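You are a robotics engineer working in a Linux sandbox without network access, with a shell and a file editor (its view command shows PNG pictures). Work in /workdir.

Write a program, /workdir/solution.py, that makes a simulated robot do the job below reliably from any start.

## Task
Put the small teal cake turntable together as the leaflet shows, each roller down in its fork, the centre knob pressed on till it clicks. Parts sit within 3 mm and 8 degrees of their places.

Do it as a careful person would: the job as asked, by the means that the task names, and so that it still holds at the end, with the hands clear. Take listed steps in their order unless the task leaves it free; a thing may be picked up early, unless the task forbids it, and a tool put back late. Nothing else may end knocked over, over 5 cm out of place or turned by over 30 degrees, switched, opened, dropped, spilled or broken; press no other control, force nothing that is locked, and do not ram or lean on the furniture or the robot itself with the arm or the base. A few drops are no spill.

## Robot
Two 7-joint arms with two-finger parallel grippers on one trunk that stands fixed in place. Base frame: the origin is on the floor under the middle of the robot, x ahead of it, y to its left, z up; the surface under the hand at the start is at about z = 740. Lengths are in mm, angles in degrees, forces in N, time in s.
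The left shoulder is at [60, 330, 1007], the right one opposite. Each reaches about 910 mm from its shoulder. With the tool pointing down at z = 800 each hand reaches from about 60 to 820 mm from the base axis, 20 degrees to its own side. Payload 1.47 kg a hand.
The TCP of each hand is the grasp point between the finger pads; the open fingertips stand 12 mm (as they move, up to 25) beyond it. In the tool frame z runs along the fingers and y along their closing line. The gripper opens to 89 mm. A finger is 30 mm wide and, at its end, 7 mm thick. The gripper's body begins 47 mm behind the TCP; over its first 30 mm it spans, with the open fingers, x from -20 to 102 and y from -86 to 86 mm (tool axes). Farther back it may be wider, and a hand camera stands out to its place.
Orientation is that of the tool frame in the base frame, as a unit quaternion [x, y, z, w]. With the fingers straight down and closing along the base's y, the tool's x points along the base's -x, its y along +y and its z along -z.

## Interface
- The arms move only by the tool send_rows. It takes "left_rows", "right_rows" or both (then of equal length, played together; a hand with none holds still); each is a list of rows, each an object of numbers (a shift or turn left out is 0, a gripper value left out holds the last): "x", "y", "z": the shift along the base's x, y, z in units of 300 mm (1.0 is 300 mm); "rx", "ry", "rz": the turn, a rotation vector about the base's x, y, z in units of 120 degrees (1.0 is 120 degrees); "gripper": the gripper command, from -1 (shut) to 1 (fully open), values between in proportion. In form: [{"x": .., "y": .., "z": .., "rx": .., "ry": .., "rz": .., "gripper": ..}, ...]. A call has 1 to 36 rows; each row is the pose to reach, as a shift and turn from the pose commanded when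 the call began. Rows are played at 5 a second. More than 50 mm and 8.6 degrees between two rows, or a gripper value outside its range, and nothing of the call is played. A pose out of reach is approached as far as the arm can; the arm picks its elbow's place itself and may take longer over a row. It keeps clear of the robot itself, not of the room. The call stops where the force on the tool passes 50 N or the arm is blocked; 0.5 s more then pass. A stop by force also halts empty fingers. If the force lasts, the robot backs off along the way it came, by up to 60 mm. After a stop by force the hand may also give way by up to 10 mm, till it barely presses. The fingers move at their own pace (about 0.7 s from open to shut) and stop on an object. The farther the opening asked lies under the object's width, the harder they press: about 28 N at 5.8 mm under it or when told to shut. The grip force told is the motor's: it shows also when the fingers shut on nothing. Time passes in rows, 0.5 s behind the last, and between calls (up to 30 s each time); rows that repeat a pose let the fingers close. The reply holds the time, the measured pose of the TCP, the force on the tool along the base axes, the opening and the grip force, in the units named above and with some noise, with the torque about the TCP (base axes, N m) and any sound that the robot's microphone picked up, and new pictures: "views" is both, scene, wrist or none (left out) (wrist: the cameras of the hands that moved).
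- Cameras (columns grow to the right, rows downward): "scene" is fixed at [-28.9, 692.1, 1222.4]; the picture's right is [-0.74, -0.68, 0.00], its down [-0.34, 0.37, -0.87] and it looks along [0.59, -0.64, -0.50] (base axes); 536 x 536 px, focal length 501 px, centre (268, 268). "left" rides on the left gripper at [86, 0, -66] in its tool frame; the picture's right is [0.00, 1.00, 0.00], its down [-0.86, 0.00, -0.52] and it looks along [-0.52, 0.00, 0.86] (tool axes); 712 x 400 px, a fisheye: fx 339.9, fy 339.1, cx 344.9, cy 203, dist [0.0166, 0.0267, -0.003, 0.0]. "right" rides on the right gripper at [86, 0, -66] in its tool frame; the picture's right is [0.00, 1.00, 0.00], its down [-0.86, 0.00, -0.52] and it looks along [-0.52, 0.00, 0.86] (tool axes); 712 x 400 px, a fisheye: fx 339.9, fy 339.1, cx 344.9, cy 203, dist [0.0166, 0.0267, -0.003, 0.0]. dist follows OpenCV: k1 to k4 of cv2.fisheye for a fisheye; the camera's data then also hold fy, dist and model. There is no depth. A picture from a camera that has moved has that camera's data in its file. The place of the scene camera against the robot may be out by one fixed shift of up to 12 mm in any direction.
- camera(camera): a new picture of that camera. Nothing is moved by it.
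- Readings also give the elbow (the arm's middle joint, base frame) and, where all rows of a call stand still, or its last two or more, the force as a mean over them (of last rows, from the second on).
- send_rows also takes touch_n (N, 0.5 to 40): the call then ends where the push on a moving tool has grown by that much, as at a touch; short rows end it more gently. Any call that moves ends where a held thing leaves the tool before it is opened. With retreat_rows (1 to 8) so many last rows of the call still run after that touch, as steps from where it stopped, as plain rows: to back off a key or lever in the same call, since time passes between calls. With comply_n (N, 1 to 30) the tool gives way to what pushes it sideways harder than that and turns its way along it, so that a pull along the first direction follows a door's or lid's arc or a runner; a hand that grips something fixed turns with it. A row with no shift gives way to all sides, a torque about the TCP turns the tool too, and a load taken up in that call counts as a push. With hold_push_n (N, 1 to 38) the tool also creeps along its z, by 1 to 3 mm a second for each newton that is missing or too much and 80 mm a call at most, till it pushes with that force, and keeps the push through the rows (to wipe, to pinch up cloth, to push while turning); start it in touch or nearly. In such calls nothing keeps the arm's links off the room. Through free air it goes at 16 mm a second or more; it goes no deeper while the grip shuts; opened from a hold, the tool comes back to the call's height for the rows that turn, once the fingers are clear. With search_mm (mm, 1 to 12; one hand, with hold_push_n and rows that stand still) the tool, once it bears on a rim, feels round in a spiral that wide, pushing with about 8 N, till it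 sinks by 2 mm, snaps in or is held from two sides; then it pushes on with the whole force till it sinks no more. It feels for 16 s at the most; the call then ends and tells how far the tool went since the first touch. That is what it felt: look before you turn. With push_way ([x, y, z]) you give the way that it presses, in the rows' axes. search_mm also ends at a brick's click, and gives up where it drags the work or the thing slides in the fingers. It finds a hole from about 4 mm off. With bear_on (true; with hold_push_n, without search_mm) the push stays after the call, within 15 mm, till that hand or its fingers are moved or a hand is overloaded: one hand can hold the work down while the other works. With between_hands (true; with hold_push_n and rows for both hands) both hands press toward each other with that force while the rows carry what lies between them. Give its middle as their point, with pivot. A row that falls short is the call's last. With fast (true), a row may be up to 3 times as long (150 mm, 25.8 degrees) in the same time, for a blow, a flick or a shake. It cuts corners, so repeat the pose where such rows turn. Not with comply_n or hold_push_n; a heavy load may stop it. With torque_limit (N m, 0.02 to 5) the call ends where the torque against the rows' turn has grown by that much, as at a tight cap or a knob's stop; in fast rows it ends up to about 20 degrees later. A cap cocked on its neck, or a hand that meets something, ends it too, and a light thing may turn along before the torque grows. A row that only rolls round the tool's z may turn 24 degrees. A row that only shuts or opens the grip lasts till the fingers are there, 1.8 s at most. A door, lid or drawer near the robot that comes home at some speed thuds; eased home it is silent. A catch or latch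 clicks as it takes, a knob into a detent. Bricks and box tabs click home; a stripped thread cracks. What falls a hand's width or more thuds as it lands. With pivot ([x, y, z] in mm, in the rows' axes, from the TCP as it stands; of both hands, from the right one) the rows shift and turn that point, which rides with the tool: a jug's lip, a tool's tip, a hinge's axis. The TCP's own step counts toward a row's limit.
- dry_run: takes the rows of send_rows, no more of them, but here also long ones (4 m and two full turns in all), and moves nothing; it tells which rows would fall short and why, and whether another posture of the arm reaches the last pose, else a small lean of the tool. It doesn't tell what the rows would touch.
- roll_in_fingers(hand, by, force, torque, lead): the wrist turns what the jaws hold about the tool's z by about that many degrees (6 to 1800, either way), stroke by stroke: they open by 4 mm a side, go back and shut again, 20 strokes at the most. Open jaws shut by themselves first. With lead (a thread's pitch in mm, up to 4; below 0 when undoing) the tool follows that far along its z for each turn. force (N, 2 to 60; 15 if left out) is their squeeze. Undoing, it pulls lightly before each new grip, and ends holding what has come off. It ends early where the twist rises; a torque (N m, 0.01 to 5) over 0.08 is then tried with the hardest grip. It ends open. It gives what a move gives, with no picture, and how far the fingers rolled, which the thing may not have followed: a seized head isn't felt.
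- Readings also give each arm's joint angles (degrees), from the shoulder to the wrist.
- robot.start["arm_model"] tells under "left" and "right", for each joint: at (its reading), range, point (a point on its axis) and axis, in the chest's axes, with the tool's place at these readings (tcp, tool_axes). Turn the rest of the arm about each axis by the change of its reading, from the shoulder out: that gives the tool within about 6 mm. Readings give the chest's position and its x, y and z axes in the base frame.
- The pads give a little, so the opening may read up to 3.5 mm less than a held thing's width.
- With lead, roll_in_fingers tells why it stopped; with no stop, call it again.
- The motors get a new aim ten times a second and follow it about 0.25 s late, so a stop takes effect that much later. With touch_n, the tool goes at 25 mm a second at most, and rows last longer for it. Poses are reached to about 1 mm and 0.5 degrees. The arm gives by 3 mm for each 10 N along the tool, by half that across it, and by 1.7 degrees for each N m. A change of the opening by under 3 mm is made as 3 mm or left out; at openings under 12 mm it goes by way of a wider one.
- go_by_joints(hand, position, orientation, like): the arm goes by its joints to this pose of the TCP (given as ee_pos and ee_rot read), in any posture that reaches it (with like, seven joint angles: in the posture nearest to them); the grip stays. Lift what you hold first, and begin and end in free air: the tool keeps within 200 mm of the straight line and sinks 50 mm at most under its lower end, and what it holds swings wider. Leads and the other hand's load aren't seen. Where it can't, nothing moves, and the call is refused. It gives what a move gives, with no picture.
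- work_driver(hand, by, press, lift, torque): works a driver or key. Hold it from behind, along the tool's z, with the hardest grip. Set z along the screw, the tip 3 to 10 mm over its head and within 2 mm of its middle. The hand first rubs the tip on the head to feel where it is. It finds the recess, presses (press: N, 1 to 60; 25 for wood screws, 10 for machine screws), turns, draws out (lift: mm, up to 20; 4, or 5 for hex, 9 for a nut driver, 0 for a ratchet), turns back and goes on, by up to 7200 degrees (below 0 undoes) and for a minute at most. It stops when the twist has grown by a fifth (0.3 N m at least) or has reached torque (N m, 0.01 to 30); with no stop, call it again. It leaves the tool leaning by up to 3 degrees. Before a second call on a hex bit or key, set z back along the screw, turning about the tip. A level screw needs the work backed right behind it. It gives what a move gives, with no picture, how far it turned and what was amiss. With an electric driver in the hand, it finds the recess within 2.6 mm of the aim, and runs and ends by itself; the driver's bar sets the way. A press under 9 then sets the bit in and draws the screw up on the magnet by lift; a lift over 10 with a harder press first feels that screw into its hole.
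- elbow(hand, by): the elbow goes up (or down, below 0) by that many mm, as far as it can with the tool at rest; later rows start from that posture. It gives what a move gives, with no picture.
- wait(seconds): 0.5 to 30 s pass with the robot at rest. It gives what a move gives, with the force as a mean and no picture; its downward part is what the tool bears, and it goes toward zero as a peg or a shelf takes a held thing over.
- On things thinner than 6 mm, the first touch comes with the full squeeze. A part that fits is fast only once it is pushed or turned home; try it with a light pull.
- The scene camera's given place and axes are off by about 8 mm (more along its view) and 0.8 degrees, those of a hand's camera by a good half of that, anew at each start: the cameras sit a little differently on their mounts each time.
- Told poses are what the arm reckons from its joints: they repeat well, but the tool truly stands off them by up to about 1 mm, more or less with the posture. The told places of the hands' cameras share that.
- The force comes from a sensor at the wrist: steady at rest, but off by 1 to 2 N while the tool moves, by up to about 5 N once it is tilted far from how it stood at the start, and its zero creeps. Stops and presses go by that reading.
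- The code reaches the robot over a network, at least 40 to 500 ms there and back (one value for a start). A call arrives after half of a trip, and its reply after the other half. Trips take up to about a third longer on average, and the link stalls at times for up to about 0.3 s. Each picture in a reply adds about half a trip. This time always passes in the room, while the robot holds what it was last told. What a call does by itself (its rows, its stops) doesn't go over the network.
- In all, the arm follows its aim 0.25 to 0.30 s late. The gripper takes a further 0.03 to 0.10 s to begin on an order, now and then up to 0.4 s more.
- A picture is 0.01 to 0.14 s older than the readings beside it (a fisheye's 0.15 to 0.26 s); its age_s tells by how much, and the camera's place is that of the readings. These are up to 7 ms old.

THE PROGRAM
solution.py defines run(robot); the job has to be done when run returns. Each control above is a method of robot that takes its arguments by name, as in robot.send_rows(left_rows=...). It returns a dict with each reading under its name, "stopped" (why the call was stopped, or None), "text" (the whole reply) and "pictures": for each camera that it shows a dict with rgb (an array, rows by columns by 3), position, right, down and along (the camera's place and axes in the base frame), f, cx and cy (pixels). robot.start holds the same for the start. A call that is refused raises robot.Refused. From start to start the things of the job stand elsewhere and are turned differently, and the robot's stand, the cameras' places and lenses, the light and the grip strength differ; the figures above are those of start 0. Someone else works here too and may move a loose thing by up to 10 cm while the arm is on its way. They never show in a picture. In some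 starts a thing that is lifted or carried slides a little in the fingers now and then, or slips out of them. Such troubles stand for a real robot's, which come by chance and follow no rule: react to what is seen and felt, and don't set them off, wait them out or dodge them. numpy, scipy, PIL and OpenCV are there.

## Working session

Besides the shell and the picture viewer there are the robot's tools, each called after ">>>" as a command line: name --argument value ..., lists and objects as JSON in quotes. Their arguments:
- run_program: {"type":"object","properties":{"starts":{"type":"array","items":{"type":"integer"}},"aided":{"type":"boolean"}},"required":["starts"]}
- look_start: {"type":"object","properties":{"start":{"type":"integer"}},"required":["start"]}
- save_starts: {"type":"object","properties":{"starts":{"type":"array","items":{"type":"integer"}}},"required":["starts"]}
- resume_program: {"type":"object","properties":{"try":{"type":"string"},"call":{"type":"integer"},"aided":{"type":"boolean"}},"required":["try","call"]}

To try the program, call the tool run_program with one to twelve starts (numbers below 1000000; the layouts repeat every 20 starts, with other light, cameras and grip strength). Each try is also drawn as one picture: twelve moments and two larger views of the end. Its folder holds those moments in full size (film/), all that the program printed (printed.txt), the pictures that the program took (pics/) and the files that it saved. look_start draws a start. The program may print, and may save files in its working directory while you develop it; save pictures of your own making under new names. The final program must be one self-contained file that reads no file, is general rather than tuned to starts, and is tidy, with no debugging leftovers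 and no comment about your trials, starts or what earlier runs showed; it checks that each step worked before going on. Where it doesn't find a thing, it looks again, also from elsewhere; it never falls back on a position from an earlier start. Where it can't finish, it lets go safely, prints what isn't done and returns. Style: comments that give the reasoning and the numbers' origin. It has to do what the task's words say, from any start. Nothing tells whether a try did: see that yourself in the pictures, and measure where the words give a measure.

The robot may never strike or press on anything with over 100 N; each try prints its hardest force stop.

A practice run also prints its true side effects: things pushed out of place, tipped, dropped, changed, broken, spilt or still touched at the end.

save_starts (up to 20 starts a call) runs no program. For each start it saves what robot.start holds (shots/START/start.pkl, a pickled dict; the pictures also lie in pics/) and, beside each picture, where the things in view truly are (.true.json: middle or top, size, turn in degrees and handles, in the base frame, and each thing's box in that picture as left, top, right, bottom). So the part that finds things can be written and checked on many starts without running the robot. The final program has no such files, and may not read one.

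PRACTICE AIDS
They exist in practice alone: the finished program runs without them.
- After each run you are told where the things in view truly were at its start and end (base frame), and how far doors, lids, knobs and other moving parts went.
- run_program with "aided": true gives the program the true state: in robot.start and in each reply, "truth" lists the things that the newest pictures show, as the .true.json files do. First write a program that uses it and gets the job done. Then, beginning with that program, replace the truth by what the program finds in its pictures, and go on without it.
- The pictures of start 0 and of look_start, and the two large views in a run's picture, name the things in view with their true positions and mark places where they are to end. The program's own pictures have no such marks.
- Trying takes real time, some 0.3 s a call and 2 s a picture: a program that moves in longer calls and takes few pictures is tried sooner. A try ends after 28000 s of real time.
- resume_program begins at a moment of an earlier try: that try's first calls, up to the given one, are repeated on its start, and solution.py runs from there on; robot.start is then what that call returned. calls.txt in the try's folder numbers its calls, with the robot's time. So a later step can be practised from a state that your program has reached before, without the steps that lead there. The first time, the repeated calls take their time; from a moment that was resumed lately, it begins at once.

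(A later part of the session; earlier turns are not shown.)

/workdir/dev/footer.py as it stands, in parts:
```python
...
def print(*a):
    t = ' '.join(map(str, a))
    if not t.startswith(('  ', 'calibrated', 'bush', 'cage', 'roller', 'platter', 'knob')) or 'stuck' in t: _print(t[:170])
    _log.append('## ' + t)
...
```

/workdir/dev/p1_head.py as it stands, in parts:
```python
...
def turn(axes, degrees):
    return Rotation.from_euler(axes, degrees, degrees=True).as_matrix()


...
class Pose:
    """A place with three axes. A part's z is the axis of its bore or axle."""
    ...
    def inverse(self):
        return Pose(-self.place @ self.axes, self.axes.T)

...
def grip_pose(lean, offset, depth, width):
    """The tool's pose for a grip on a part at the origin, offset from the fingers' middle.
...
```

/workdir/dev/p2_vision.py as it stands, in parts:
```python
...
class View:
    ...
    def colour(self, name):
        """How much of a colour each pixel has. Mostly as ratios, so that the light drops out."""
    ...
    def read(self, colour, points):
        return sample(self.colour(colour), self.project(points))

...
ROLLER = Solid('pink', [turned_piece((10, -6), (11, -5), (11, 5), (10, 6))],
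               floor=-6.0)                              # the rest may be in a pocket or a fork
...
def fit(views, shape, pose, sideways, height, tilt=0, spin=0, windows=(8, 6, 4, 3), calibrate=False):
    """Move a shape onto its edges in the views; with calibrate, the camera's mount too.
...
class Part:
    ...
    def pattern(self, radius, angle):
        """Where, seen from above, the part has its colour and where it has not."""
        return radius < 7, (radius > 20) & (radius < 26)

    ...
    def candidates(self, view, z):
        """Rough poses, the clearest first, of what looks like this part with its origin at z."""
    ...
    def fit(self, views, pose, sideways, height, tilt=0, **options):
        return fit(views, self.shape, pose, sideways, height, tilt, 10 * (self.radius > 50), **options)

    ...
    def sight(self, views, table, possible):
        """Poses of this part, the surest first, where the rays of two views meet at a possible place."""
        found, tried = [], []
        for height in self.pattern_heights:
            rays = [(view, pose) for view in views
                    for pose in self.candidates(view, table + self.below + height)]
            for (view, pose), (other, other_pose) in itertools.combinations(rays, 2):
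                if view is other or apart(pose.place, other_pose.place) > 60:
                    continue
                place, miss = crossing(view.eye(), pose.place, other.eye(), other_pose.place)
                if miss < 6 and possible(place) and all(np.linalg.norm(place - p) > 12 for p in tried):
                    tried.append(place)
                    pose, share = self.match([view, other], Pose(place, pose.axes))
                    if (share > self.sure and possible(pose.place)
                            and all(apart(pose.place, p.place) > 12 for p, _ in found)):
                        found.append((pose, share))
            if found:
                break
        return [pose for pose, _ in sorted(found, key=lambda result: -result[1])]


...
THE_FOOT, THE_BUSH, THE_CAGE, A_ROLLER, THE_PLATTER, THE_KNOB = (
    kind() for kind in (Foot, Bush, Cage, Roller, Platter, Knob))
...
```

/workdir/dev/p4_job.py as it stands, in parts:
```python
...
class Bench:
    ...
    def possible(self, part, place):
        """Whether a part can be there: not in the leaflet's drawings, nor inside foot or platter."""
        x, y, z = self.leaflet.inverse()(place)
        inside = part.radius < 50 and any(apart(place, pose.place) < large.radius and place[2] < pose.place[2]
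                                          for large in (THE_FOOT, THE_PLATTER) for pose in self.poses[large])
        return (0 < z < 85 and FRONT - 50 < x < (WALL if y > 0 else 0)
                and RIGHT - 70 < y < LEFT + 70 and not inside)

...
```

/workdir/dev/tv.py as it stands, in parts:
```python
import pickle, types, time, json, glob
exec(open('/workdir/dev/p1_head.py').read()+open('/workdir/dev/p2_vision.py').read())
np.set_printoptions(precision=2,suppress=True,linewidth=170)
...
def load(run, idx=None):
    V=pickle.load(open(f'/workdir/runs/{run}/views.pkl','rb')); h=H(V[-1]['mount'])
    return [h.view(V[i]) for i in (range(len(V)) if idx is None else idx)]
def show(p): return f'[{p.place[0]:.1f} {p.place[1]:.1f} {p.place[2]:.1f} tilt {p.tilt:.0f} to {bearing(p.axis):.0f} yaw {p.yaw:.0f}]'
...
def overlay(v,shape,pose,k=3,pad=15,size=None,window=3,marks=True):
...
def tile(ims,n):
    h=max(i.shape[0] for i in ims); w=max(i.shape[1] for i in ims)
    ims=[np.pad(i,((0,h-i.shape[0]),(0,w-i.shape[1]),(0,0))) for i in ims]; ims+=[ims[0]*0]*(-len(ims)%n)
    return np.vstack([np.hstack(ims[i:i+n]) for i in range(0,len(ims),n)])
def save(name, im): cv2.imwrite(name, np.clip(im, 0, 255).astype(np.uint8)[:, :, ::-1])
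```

```bash
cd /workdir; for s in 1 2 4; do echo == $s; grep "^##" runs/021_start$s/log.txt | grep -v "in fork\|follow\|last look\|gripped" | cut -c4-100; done
```

```text
== 1
calibrated [ 1.79  3.64 -1.48 -0.39  0.07  0.05] [590.1 142.8 760.9 tilt 0 to 0 yaw 0] 0.93
  on spindle? bush [ 0.  -0.   1.7] 0 0.02
bush  49
Trying again, as the bush is nowhere to be seen.
  on spindle? bush [-0.   0.   1.7] 0 0.0
bush  203
Trying again, as the bush is nowhere to be seen.
  on spindle? bush [ 0.  -0.   0.5] 0 0.0
bush  374
  found bush [495.5 8.2 750.1 tilt 0 to 45 yaw 0]
  grip 0 yaw -20 lean 0 [ 0.   0.  18.5]
  hold [-0.3 -0.2  0.3] 5.5 0.97 1.0
  lowered [ 0.6  0.4 -0.2] [ 2.3 -0.5  0.8]
  on spindle? bush [-0.1  0.3  0.4] 0 0.69
  on spindle? cage [ 0.5  0.7 12.2] 62 0.05
cage  486
  found cage [597.0 -159.8 749.6 tilt 0 to -171 yaw 60]
  grip 10 yaw -10 lean 18 [ 8.   0.  24.4]
  hold [ 0.7 -0.4 -0.5] 0.2 0.86 0.86
  lowered [ 0.3  0.5 16.6] [-0.2  0.1  0. ]
  pressed -1.3 [ 1.6  0.4 -1.3] False
  on spindle? cage [ 0.5 -0.7  4.1] 29 0.79
cage stuck 533
  thumb 0.6
  on spindle? cage [ 0.6 -0.5  0.9] 30 0.81
roller  557
  found roller [706.8 291.7 759.6 tilt 90 to 2 yaw 2]
  grip 6 yaw 2 lean 0 [ 0.   0.  19.5]
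  hold [0.3 0.1 0.4] 0.6 0.9 0.9
  lowered [-0.  -0.4  2.8] [-0.3  0.   0.3]
  on spindle? cage [ 0.5 -0.5  1.2] 30 0.78
roller  599
  found roller [704.7 345.4 759.6 tilt 90 to 1 yaw 1]
  grip 10 yaw 1 lean 0 [ 0.   0.  19.5]
  hold [-0.1  0.4 -0.2] 1.2 0.85 0.75
  lowered [0.4 0.1 3.1] [-0.3 -0.4  0.5]
  on spindle? cage [ 0.6 -0.7  1.3] 30 0.78
roller  639
  found roller [763.2 321.0 759.6 tilt 90 to 1 yaw 1]
  grip 17 yaw 1 lean 10 [ 6.  0. 21.]
  hold [-0.3  0.1 -0.2] 0.9 0.25 0.2
  lowered [-0.6 -0.   3. ] [-0.5 -0.3  0.3]
  on spindle? cage [ 0.6 -0.5  0.9] 30 0.73
roller  695
  found roller [703.1 398.6 759.6 tilt 90 to 1 yaw 1]
  grip 11 yaw 1 lean 0 [ 0.   0.  19.5]
  hold [-0.1 -0.3 -0. ] 1.6 0.95 0.95
  lowered [-0.   0.5  3.2] [-0.2  0.2  0.8]
  on spindle? cage [ 0.4 -0.4  1.2] 32 0.69
roller  737
  found roller [761.7 373.2 759.6 tilt 90 to 0 yaw 0]
  grip 24 yaw 0 lean 10 [ 6.  0. 21.]
  hold [-1.2  0.5 -1.3] 0.4 0.0 0.4
Trying again, as the roller has slid in the fingers.
  on spindle? cage [ 0.2 -0.1  0.7] 32 0.69
roller  790
  found roller [578.5 -18.4 751.6 tilt 90 to 81 yaw 81]
  grip 2 yaw 81 lean 0 [ 0.   0.  19.5]
  hold [-0.  0. -0.] 0.6 0.45 0.45
  lowered [-0.1  0.1  2.8] [-0.4  0.1  0.4]
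  on spindle? cage [ 0.5 -0.3  1. ] 32 0.6
platter  828
  found platter [555.3 357.2 758.6 tilt 0 to 59 yaw 85]
  grip 16 yaw 85 lean -35 [-13.7   0.   19.8]
  hold [ 0.2 -0.2 -0.3] 0.3 0.92 0.92
  lowered [0.1 0.1 0.3] [-1.8  0.5  5.2]
  on spindle? platter [-0.2 -0.3  0.1] 51 0.91
  on spindle? knob [0. 0. 0.] 0 0.0
knob  866
  found knob [441.5 -77.6 748.1 tilt 0 to -169 yaw 0]
  grip 0 yaw 10 lean 0 [ 0.   0.  20.5]
  hold [-1.1 -0.3  1.6] 2.5 0.64 0.74
  lowered [0.5 0.6 1.6] [-0.5  1.1  1.3]
  pressed -3.5 [ 1.2  1.1 -3.3] False
  on spindle? knob [0.7 0.1 1.5] 0 0.96
The turntable is together.
cpu 95
== 2
calibrated [ 4.04  0.96 -3.5  -0.43  0.11  0.21] [521.0 56.0 761.3 tilt 0 to 0 yaw 0] 0.92
  on spindle? bush [0. 0. 0.] 0 0.0
bush  56
Trying again, as the bush is nowhere to be seen.
  on spindle? bush [0. 0. 0.] 0 0.0
bush  243
Trying again, as the bush is nowhere to be seen.
  on spindle? bush [0. 0. 0.] 0 0.0
bush  437
  found bush [584.4 182.4 750.5 tilt 0 to 95 yaw -0]
  grip 0 yaw 0 lean 0 [ 0.   0.  18.5]
  hold [-1.  -0.4  0.3] 3.5 0.97 0.97
  lowered [ 0.3  0.1 -0.4] [-0.6  0.7  1.8]
  on spindle? bush [-0.1 -0.1  0.7] 0 0.65
  on spindle? cage [ 0.5  0.5 12.9] 23 0.05
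cage  488
  found cage [513.0 -189.7 750.0 tilt 0 to 52 yaw 21]
  grip 6 yaw 1 lean 10 [ 6.   0.  23.8]
  hold [ 0.7 -0.6 -1.4] 0.1 0.89 0.9
  lowered [ 0.2 -0.  13.7] [-0.3  0.2  0.3]
  pressed -3.8 [ 1.6  0.1 -3.8] False
  on spindle? cage [ 0.6 -0.9 -0.4] 46 0.88
roller  537
  found roller [655.9 295.3 760.0 tilt 90 to -0 yaw -0]
  grip 7 yaw 0 lean 0 [ 0.   0.  19.5]
  hold [ 0.1 -0.1  0.2] 1.9 0.9 0.9
  lowered [ 0.1 -0.3  3. ] [-0.2  0.3 -0.2]
  on spindle? cage [ 0.2 -1.2  0.5] 46 0.86
roller  580
  found roller [655.9 349.1 760.0 tilt 90 to 0 yaw 0]
  grip 11 yaw 0 lean 0 [ 0.   0.  19.5]
  hold [0.3 0.3 0.5] 1.4 0.9 0.9
  lowered [0.5 0.4 3. ] [ 0.2  0.2 -0.4]
  on spindle? cage [ 0.5 -1.2  0. ] 46 0.82
roller  624
  found roller [713.7 322.4 760.0 tilt 90 to -1 yaw -1]
  grip 19 yaw -1 lean 25 [ 8.  -0.  22.2]
  hold [ 2.1 -0.5  2.2] 2.0 0.2 0.7
Trying again, as the roller has slid in the fingers.
  on spindle? cage [ 0.5 -1.2  0.4] 45 0.82
roller  676
  found roller [416.9 -66.3 752.0 tilt 90 to 59 yaw 59]
  grip 4 yaw 59 lean 0 [ 0.   0.  19.5]
  hold [-0.1 -0.5 -0.2] 1.2 0.8 0.8
  lowered [-0.  -0.1  3. ] [ 0.3  0.6 -0.1]
  on spindle? cage [ 0.7 -1.1  0. ] 46 0.79
roller  714
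  found roller [655.7 402.5 760.0 tilt 90 to -0 yaw -0]
  grip 12 yaw 0 lean 0 [ 0.   0.  19.5]
  hold [-0.  -0.5  0.1] 1.5 0.85 0.85
  lowered [-0.   0.   3.1] [ 0.   0.1 -0.4]
  on spindle? cage [ 0.7 -1.1  0. ] 46 0.73
roller  766
  found roller [714.5 376.0 760.0 tilt 90 to 0 yaw 0]
  grip 25 yaw 0 lean 25 [ 8.   0.  22.2]
  hold [ 0.8 -1.8  0.5] 4.3 0.75 0.42
  lowered [-0.1 -0.   2.5] [0.1 0.8 0. ]
  on spindle? cage [ 0.6 -1.1  0.3] 46 0.69
platter  823
  found platter [497.3 361.6 759.0 tilt 0 to 88 yaw -72]
  grip 17 yaw 108 lean -35 [-13.7   0.   19.8]
  hold [ 0.5 -0.4 -0.2] 0.3 0.93 0.92
  lowered [0.1 0.1 0.1] [0.7 1.5 0.1]
  on spindle? platter [-0.1 -0.5  0.1] 40 0.89
  on spindle? knob [0. 0. 0.] 0 0.0
knob  864
  found knob [404.9 64.0 748.5 tilt 0 to 173 yaw -0]
  grip 4 yaw 0 lean 0 [-7.  -0.  20.5]
  hold [-1.6 -0.6  1.3] 3.5 0.95 0.97
  lowered [0.2 0.5 2. ] [0.1 0.2 0.1]
  pressed -3.9 [ 1.4  1.2 -3.8] True
  on spindle? knob [ 0.2 -0.3  0.8] 0 0.96
The turntable is together.
cpu 98
== 4
calibrated [-2.94 -3.87  8.29  0.18  0.18 -0.03] [490.5 111.8 760.3 tilt 0 to 0 yaw 0] 0.89
  on spindle? bush [0. 0. 0.] 0 0.0
bush  54
  found bush [607.7 4.6 749.5 tilt 0 to 59 yaw 0]
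  grip 0 yaw 30 lean 0 [ 0.   0.  18.5]
  hold [-1.  -0.1  0.3] 2.3 0.98 0.98
  lowered [ 0.2  0.3 -0.4] [0.5 1.1 0.2]
  on spindle? bush [-0.1 -0.   0.3] 0 0.63
  on spindle? cage [ 0.7  0.1 10.7] 12 0.05
cage  93
  found cage [479.0 -133.8 749.0 tilt 0 to -136 yaw 46]
  grip 0 yaw 16 lean 0 [ 0.   0.  22.2]
Trying again, as the cage is no longer there.
  on spindle? cage [ 0.3  0.7 10.1] -3 0.05
cage  117
  found cage [496.4 -84.6 749.0 tilt 0 to 80 yaw 45]
  grip 0 yaw 75 lean 0 [-0.   0.  22.2]
  hold [ 0.5  0.  -0.6] 0.3 0.88 0.89
  lowered [ 0.1 -0.4 -0. ] [0.7 0.2 2. ]
  on spindle? cage [-0.1 -0.8  0.4] 60 0.88
roller  165
  found roller [655.4 288.1 759.0 tilt 90 to -5 yaw -5]
  grip 9 yaw -5 lean 0 [ 0.   0.  19.5]
  hold [0.3 0.  0.6] 1.9 0.95 0.95
  lowered [0.4 0.6 2.9] [ 0.5 -0.1  0. ]
  on spindle? cage [-0.1 -0.7  0.4] 60 0.85
roller  206
  found roller [659.7 341.6 759.0 tilt 90 to -5 yaw -5]
  grip 14 yaw -5 lean 0 [ 0.   0.  19.5]
  hold [-0.2  0.2 -0.2] 1.0 0.5 0.5
  lowered [-0.2  0.6  3. ] [0.2 0.  0.1]
  on spindle? cage [ 0.  -0.5 -0.1] 60 0.77
roller  250
  found roller [715.4 309.6 759.0 tilt 90 to -7 yaw -7]
  grip 22 yaw -7 lean 25 [ 8.   0.  22.2]
  hold [ 0.2 -0.1  1.9] 16.9 0.67 0.94
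  lowered [-0.2 -0.1  2.1] [ 0.3 -0.2 -0.2]
  on spindle? cage [-0.2 -0.7  0.3] 60 0.75
roller  301
  found roller [663.8 394.3 759.0 tilt 90 to -5 yaw -5]
  grip 14 yaw 175 lean -12 [-7.  0. 21.]
  hold [-0.2  0.6  0.1] 0.4 0.95 1.0
  lowered [-0.2 -0.4  3.3] [ 0.2 -0.2  0. ]
  on spindle? cage [-0.1 -1.1  0.1] 60 0.66
roller  343
  found roller [718.8 361.5 759.0 tilt 90 to -7 yaw -7]
  grip 22 yaw -7 lean 18 [ 8.   0.  21.5]
  hold [2.4 0.2 2.4] 2.7 0.35 0.86
Trying again, as the roller has slid in the fingers.
  on spindle? cage [-0.1 -1.3  0.8] 60 0.7
roller  394
  found roller [543.2 -48.9 751.0 tilt 90 to 81 yaw 81]
  grip 3 yaw 81 lean 0 [ 0.   0.  19.5]
  hold [-2.1  3.3 -3.1] 2.9 0.85 0.25
  lowered [ 0.1 -0.2  3.3] [ 0.4 -0.3 -0.1]
  on spindle? cage [-0.2 -1.2  0.6] 60 0.65
platter  432
  found platter [512.1 343.9 758.0 tilt 0 to -160 yaw -2]
  grip 20 yaw 178 lean -35 [-13.7   0.   19.8]
  hold [0.3 0.1 0.3] 0.0 0.93 0.93
  lowered [ 0.1 -0.1 -0. ] [-0.5  0.5  2.5]
  on spindle? platter [-0.5 -0.3  0.2] 49 0.85
  on spindle? knob [0. 0. 0.] 0 0.0
knob  472
  found knob [374.2 13.5 747.5 tilt 0 to -114 yaw 0]
  grip 0 yaw 10 lean 0 [ 0.   0.  20.5]
  hold [ 3.  -0.2 -5.2] 8.9 0.98 0.69
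  lowered [ 0.7 -0.1  1.7] [ 0.2 -0.1  0.5]
  pressed -3.6 [ 1.1  0.5 -3.6] True
  on spindle? knob [ 0.5 -0.1  0.6] 0 1.0
The turntable is together.
cpu 26
```

```bash
cd /workdir/dev; grep -B1 "hold \[" ../runs/021_start{1,2,4}/log.txt | grep -v "^--" | sed 's/.*log.txt.//' | paste - - | cut -c1-90 | tr -s ' ' | tr '\n' ';'; echo; for s in 1 2 3; do grep -n "view\|bush" ../runs/021_start$s/log.txt | sed -n 11,20p | tr -s ' ' | tr '\n' ';'; echo; done
cat > t10.py <<'EOF'
from tv import *
ims=[]
for s,p in ((1,(495.3,8,749.7)),(2,(584.4,182.4,750)),(3,(338,193,750))):
    for v in load(f'021_start{s}',[12,13]):
        P=Pose(p); print(s,[show(c) for c in THE_BUSH.candidates(v,750)][:3],THE_BUSH.fit([v],P,2,1)[1])
        ims.append(cv2.resize(v.rgb,None,fx=.6,fy=.6))
        ims.append(cv2.resize(np.repeat(np.clip(v.colour('gold')*400+100,0,255)[...,None],3,2),None,fx=.6,fy=.6))
save('a.png',tile(ims,4))
EOF
python3 t10.py
```

```text
 view 89	## hold [-0.3 -0.2 0.3] 5.5 0.97 1.0; view 95	## hold [ 0.7 -0.4 -0.5] 0.2 0.86 0.86; view 103	## hold [0.3 0.1 0.4] 0.6 0.9 0.9; view 109	## hold [-0.1 0.4 -0.2] 1.2 0.85 0.75; view 115	## hold [-0.3 0.1 -0.2] 0.9 0.25 0.2; view 121	## hold [-0.1 -0.3 -0. ] 1.6 0.95 0.95; view 127	## hold [-1.2 0.5 -1.3] 0.4 0.0 0.4; view 133	## hold [-0. 0. -0.] 0.6 0.45 0.45; view 139	## hold [ 0.2 -0.2 -0.3] 0.3 0.92 0.92; view 145	## hold [-1.1 -0.3 1.6] 2.5 0.64 0.74; view 85	## hold [-1. -0.4 0.3] 3.5 0.97 0.97; view 91	## hold [ 0.7 -0.6 -1.4] 0.1 0.89 0.9; view 97	## hold [ 0.1 -0.1 0.2] 1.9 0.9 0.9; view 103	## hold [0.3 0.3 0.5] 1.4 0.9 0.9; view 109	## hold [ 2.1 -0.5 2.2] 2.0 0.2 0.7; view 115	## hold [-0.1 -0.5 -0.2] 1.2 0.8 0.8; view 121	## hold [-0. -0.5 0.1] 1.5 0.85 0.85; view 127	## hold [ 0.8 -1.8 0.5] 4.3 0.75 0.42; view 133	##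 hold [ 0.5 -0.4 -0.2] 0.3 0.93 0.92; view 139	## hold [-1.6 -0.6 1.3] 3.5 0.95 0.97; view 15	## hold [-1. -0.1 0.3] 2.3 0.98 0.98; view 28	## hold [ 0.5 0. -0.6] 0.3 0.88 0.89; view 34	## hold [0.3 0. 0.6] 1.9 0.95 0.95; view 40	## hold [-0.2 0.2 -0.2] 1.0 0.5 0.5; view 46	## hold [ 0.2 -0.1 1.9] 16.9 0.67 0.94; view 52	## hold [-0.2 0.6 0.1] 0.4 0.95 1.0; view 58	## hold [2.4 0.2 2.4] 2.7 0.35 0.86; view 64	## hold [-2.1 3.3 -3.1] 2.9 0.85 0.25; view 70	## hold [0.3 0.1 0.3] 0.0 0.93 0.93; view 76	## hold [ 3. -0.2 -5.2] 8.9 0.98 0.69;
25: view 10;27: view 11;29:## on spindle? bush [ 0. -0. 1.7] 0 0.02;30:## bush 49;32: view 12;34: view 13;36: view 14;38: view 15;40: view 16;42: view 17;
25: view 10;27: view 11;29:## on spindle? bush [0. 0. 0.] 0 0.0;30:## bush 56;32: view 12;34: view 13;36: view 14;38: view 15;40: view 16;42: view 17;
26: view 10;28: view 11;30: view 12;32: view 13;34: view 14;36: view 15;38: view 16;40: view 17;42: view 18;44: view 19;
1 ['[489.8 8.6 750.0 tilt 0 to 0 yaw 0]', '[521.3 244.1 750.0 tilt 0 to 0 yaw 0]', '[542.3 -213.4 750.0 tilt 0 to 0 yaw 0]'] 0.9666666666666667
1 ['[493.4 3.0 750.0 tilt 0 to 0 yaw 0]', '[676.4 43.5 750.0 tilt 0 to 0 yaw 0]', '[562.4 52.5 750.0 tilt 0 to 0 yaw 0]'] 0.9333333333333333
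2 ['[577.8 181.1 750.0 tilt 0 to 0 yaw 0]', '[429.3 466.1 750.0 tilt 0 to 0 yaw 0]', '[529.8 380.6 750.0 tilt 0 to 0 yaw 0]'] 0.9661016949152542
2 ['[582.6 175.7 750.0 tilt 0 to 0 yaw 0]', '[467.1 259.7 750.0 tilt 0 to 0 yaw 0]', '[614.1 91.7 750.0 tilt 0 to 0 yaw 0]'] 1.0
3 ['[345.4 191.3 750.0 tilt 0 to 0 yaw 0]', '[583.9 386.3 750.0 tilt 0 to 0 yaw 0]', '[586.9 351.8 750.0 tilt 0 to 0 yaw 0]'] 1.0
3 ['[336.5 185.0 750.0 tilt 0 to 0 yaw 0]', '[306.5 69.5 750.0 tilt 0 to 0 yaw 0]', '[531.5 -218.5 750.0 tilt 0 to 0 yaw 0]'] 1.0
```

View /workdir/dev/a.png

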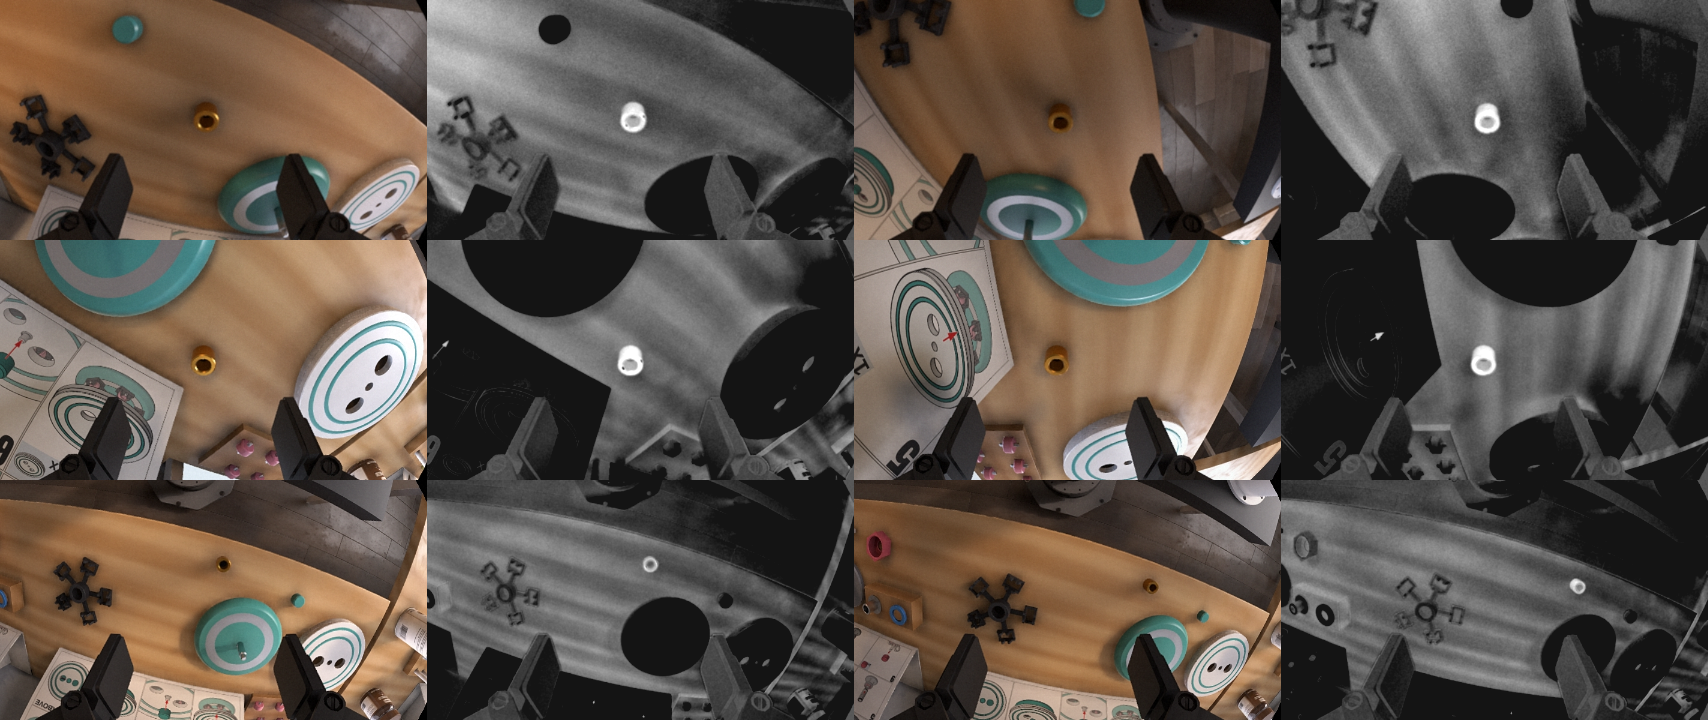

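```bash
cd /workdir/dev; python3 - <<'EOF'
def sub(s,a,b,n=1):
    assert s.count(a)>=1,a
    return s.replace(a,b,n)
s=open('p2_vision.py').read()
s=sub(s,"return radius < 7, (radius > 20) & (radius < 26)","return radius < 12, (radius > 20) & (radius < 26)")
s=sub(s,"""                if miss < 6 and possible(place) and""","""                lowest = place + max(0, table + self.below - place[2]) * Z
                if miss < 7 and lowest[2] - place[2] < 20 and possible(lowest) and""")
open('p2_vision.py','w').write(s)
EOF
cat > t10.py <<'EOF'
from tv import *
ims=[]
for s,p in ((1,(495.3,8,749.7)),(2,(584.4,182.4,750)),(3,(338,193,750))):
    V=load(f'021_start{s}',[12,13])
    print([show(THE_BUSH.candidates(v,750)[0]) for v in V],[show(p) for p in THE_BUSH.sight(V,740,lambda p:740<p[2]<820)])
def held(s,i,lean,off):
    v,=load(f'021_start{s}',[i]); tool=v.hand.pose
    H=(grip_pose(lean,off,5.5,22).inverse()@Pose((0,0,0),turn('y',90)))
    e=tool@H
    ims.append(overlay(v,ROLLER,e,k=3,size=(400,360),window=8))
held(1,115,10,6);held(1,127,10,6);held(2,109,25,8);held(2,127,25,8);held(4,46,25,8);held(4,58,18,8);held(4,64,0,0);held(4,40,0,0)
save('a.png',tile(ims,4))
EOF
python3 t10.py;  grep -B12 "hold \[2.4" ../runs/021_start4/log.txt | cut -c1-200
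```

```text
['[498.8 10.1 750.0 tilt 0 to 0 yaw 0]', '[496.4 10.5 750.0 tilt 0 to 0 yaw 0]'] ['[496.1 8.5 749.9 tilt 0 to -173 yaw 0]']
['[586.8 184.1 750.0 tilt 0 to 0 yaw 0]', '[584.1 186.2 750.0 tilt 0 to 0 yaw 0]'] ['[584.0 182.4 750.9 tilt 0 to -141 yaw 0]']
['[339.4 192.8 750.0 tilt 0 to 0 yaw 0]', '[338.0 189.5 750.0 tilt 0 to 0 yaw 0]'] ['[338.5 192.4 749.6 tilt 0 to -94 yaw 0]']
##   found roller [718.8 361.5 759.0 tilt 90 to -7 yaw -7]
##   grip 22 yaw -7 lean 18 [ 8.   0.  21.5]
356.1 l n11  at [719.6 361.8 809.4] yaw -7 lean 18 f [ 0.1  0.1 -0.3] w 31.6 j [-31, 42, 32, 97, -32, 31, -171] 
    view 57
##   last look [ 0.3  0.2 -0. ] 1.0
358.3 l n1  at [720.1 361.3 804.2] yaw -7 lean 18 f [ 0.5 -0.3 -0.1] w 31.6 j [-32, 43, 33, 97, -34, 31, -170] 
360.1 l n6 {'touch_n': 6} at [720.1 361.6 781.7] yaw -7 lean 18 f [ 0.5 -0.2 -0.1] w 31.6 j [-31, 46, 32, 97, -36, 28, -168] 
361.6 l n1  at [720.2 361.8 781.4] yaw -7 lean 18 f [ 0.5 -0.3  0. ] w 22.1 j [-31, 46, 31, 97, -36, 28, -168] 
##   gripped 22.1 [ 0.1  0.2 -0.5]
362.6 l n2  at [720.5 361.4 797.3] yaw -7 lean 18 f [ 0.5 -0.3 -0.3] w 22.1 j [-32, 44, 33, 97, -35, 30, -169] 
367.6 l n22  at [542.   99.7 840.1] yaw -12 lean 18 f [ 0.5 -0.1  0. ] w 22.1 j [-24, 22, 51, 126, -46, 28, -132] 
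    view 58
##   hold [2.4 0.2 2.4] 2.7 0.35 0.86
```

View /workdir/dev/a.png

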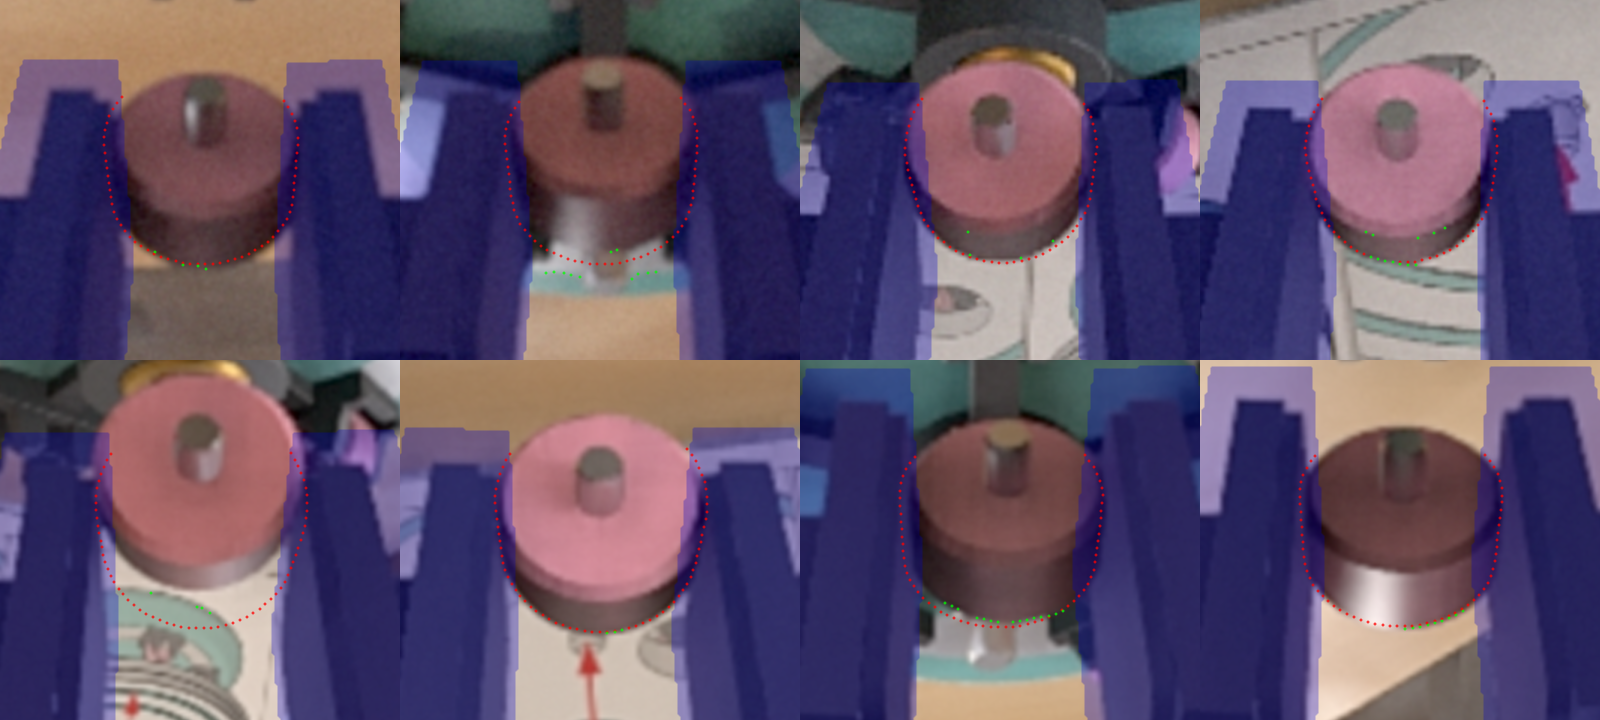

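```bash
cd /workdir && wc -l dev/p*.py dev/footer.py && cat dev/build.sh && cat dev/p1_head.py
```

```text
  116 dev/p1_head.py
  487 dev/p2_vision.py
  134 dev/p3_hand.py
  529 dev/p4_job.py
   34 dev/footer.py
 1300 total
#!/bin/bash
cd /workdir/dev
if [ "$1" = final ]; then cat p1_head.py p2_vision.py p3_hand.py p4_job.py > ../solution.py; else cat p1_head.py p2_vision.py p3_hand.py p4_job.py footer.py $1 > ../solution.py; fi
python3 -m py_compile ../solution.py && wc -l ../solution.py; rm -rf ../__pycache__
"""Assemble the small cake turntable in the order of its leaflet.

1 foot (stays where it stands), 2 bush onto the spindle, 3 roller cage over the bush,
4 five rollers into the forks, 5 platter onto the spindle, 6 knob pressed on till it clicks.

The fits leave 1.5 to 2.5 mm of lead-in, less than the error of the hand camera's given
mount, so that camera is first calibrated on the foot's track. Every part is then located by
fitting its outline to the pictures: before it is gripped, in the fingers, and once in place.
The work goes in rounds. Each begins with a look at the turntable and does what is missing
there, so a part that was moved, has slipped or did not go home is simply taken up again.

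Lengths are in mm, angles in degrees, forces in N.
"""
import itertools
import math

import cv2
import numpy as np
from scipy import ndimage
from scipy.spatial.transform import Rotation

# The sizes of the parts, here and in their shapes below, were measured in calibrated pictures.
TABLE_Z = 740.0          # from the task; the calibration refines it
TRACK_H = 20.3           # the foot's grey track above the table
SPINDLE_H = 41.7         # the spindle's tip above the track
FORK_R = 52.0            # a roller's centre from the spindle
HOLE_AT = 31.0           # the platter's two finger holes from its middle
POCKET_H = 8.0           # a roller in the holder above one on the table
LEAFLET_SLOPE = 0.505    # the leaflet leans back by this much for each mm of height

X, Y, Z = np.eye(3)


def turn(axes, degrees):
    return Rotation.from_euler(axes, degrees, degrees=True).as_matrix()


def wrap(angle, period=360.0):
    return (angle + period / 2) % period - period / 2


def bearing(vector):
    return math.degrees(math.atan2(vector[1], vector[0]))


def apart(a, b):
    """Distance between two places, seen from above."""
    return math.hypot(a[0] - b[0], a[1] - b[1])


def angle_between(a, b):
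    """Of two unit vectors."""
    return math.degrees(math.acos(np.clip(a @ b, -1, 1)))


def box(xs, ys, zs):
    return np.array(list(itertools.product(xs, ys, zs)), float)


def circle(radius, z=0.0, count=48):
    angles = np.arange(count) * 2 * np.pi / count
    return np.column_stack([radius * np.cos(angles), radius * np.sin(angles), np.full(count, z)])


def tip_reach(opening):
    """How far the fingertips stand beyond the TCP: they swing on 55 mm links, 12 mm when open."""
    return math.sqrt(55.0 ** 2 - (opening / 2 - 8.9) ** 2) - 30.0


def tool_axes(yaw, lean=0.0):
    """Fingers down, the camera looking towards yaw. A lean above 0 takes the wrist to its side."""
    return turn('ZY', (yaw, 180 - lean))


class Pose:
    """A place with three axes. A part's z is the axis of its bore or axle."""

    def __init__(self, place, axes=np.eye(3)):
        self.place, self.axes = np.array(place, float), axes
        self.axis = axes[:, 2]

    def __call__(self, points):
        return points @ self.axes.T + self.place

    def __matmul__(self, inner):
        return Pose(self(inner.place), self.axes @ inner.axes)

    def __add__(self, shift):
        return Pose(self.place + shift, self.axes)

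    def inverse(self):
        return Pose(-self.place @ self.axes, self.axes.T)

    def turned(self, own_axis, degrees):
        return Pose(self.place, self.axes @ turn(own_axis, degrees))

    def at_height(self, z):
        return Pose((*self.place[:2], z), self.axes)

    @property
    def tilt(self):
        return angle_between(self.axis, Z)

    @property
    def yaw(self):
        return bearing(self.axes[:, 1]) - 90


def grip_pose(lean, offset, depth, width):
    """The tool's pose for a grip on a part at the origin, offset from the fingers' middle.

    The lowest corner of the 30 mm wide fingertips comes to lie depth under the origin.
    """
    axes = tool_axes(0, lean)
    corner = axes[2] @ (15 * np.sign(lean), 0, tip_reach(width))
    return Pose(-axes @ (offset, 0, (corner + depth - offset * axes[2, 0]) / axes[2, 2]), axes)
```

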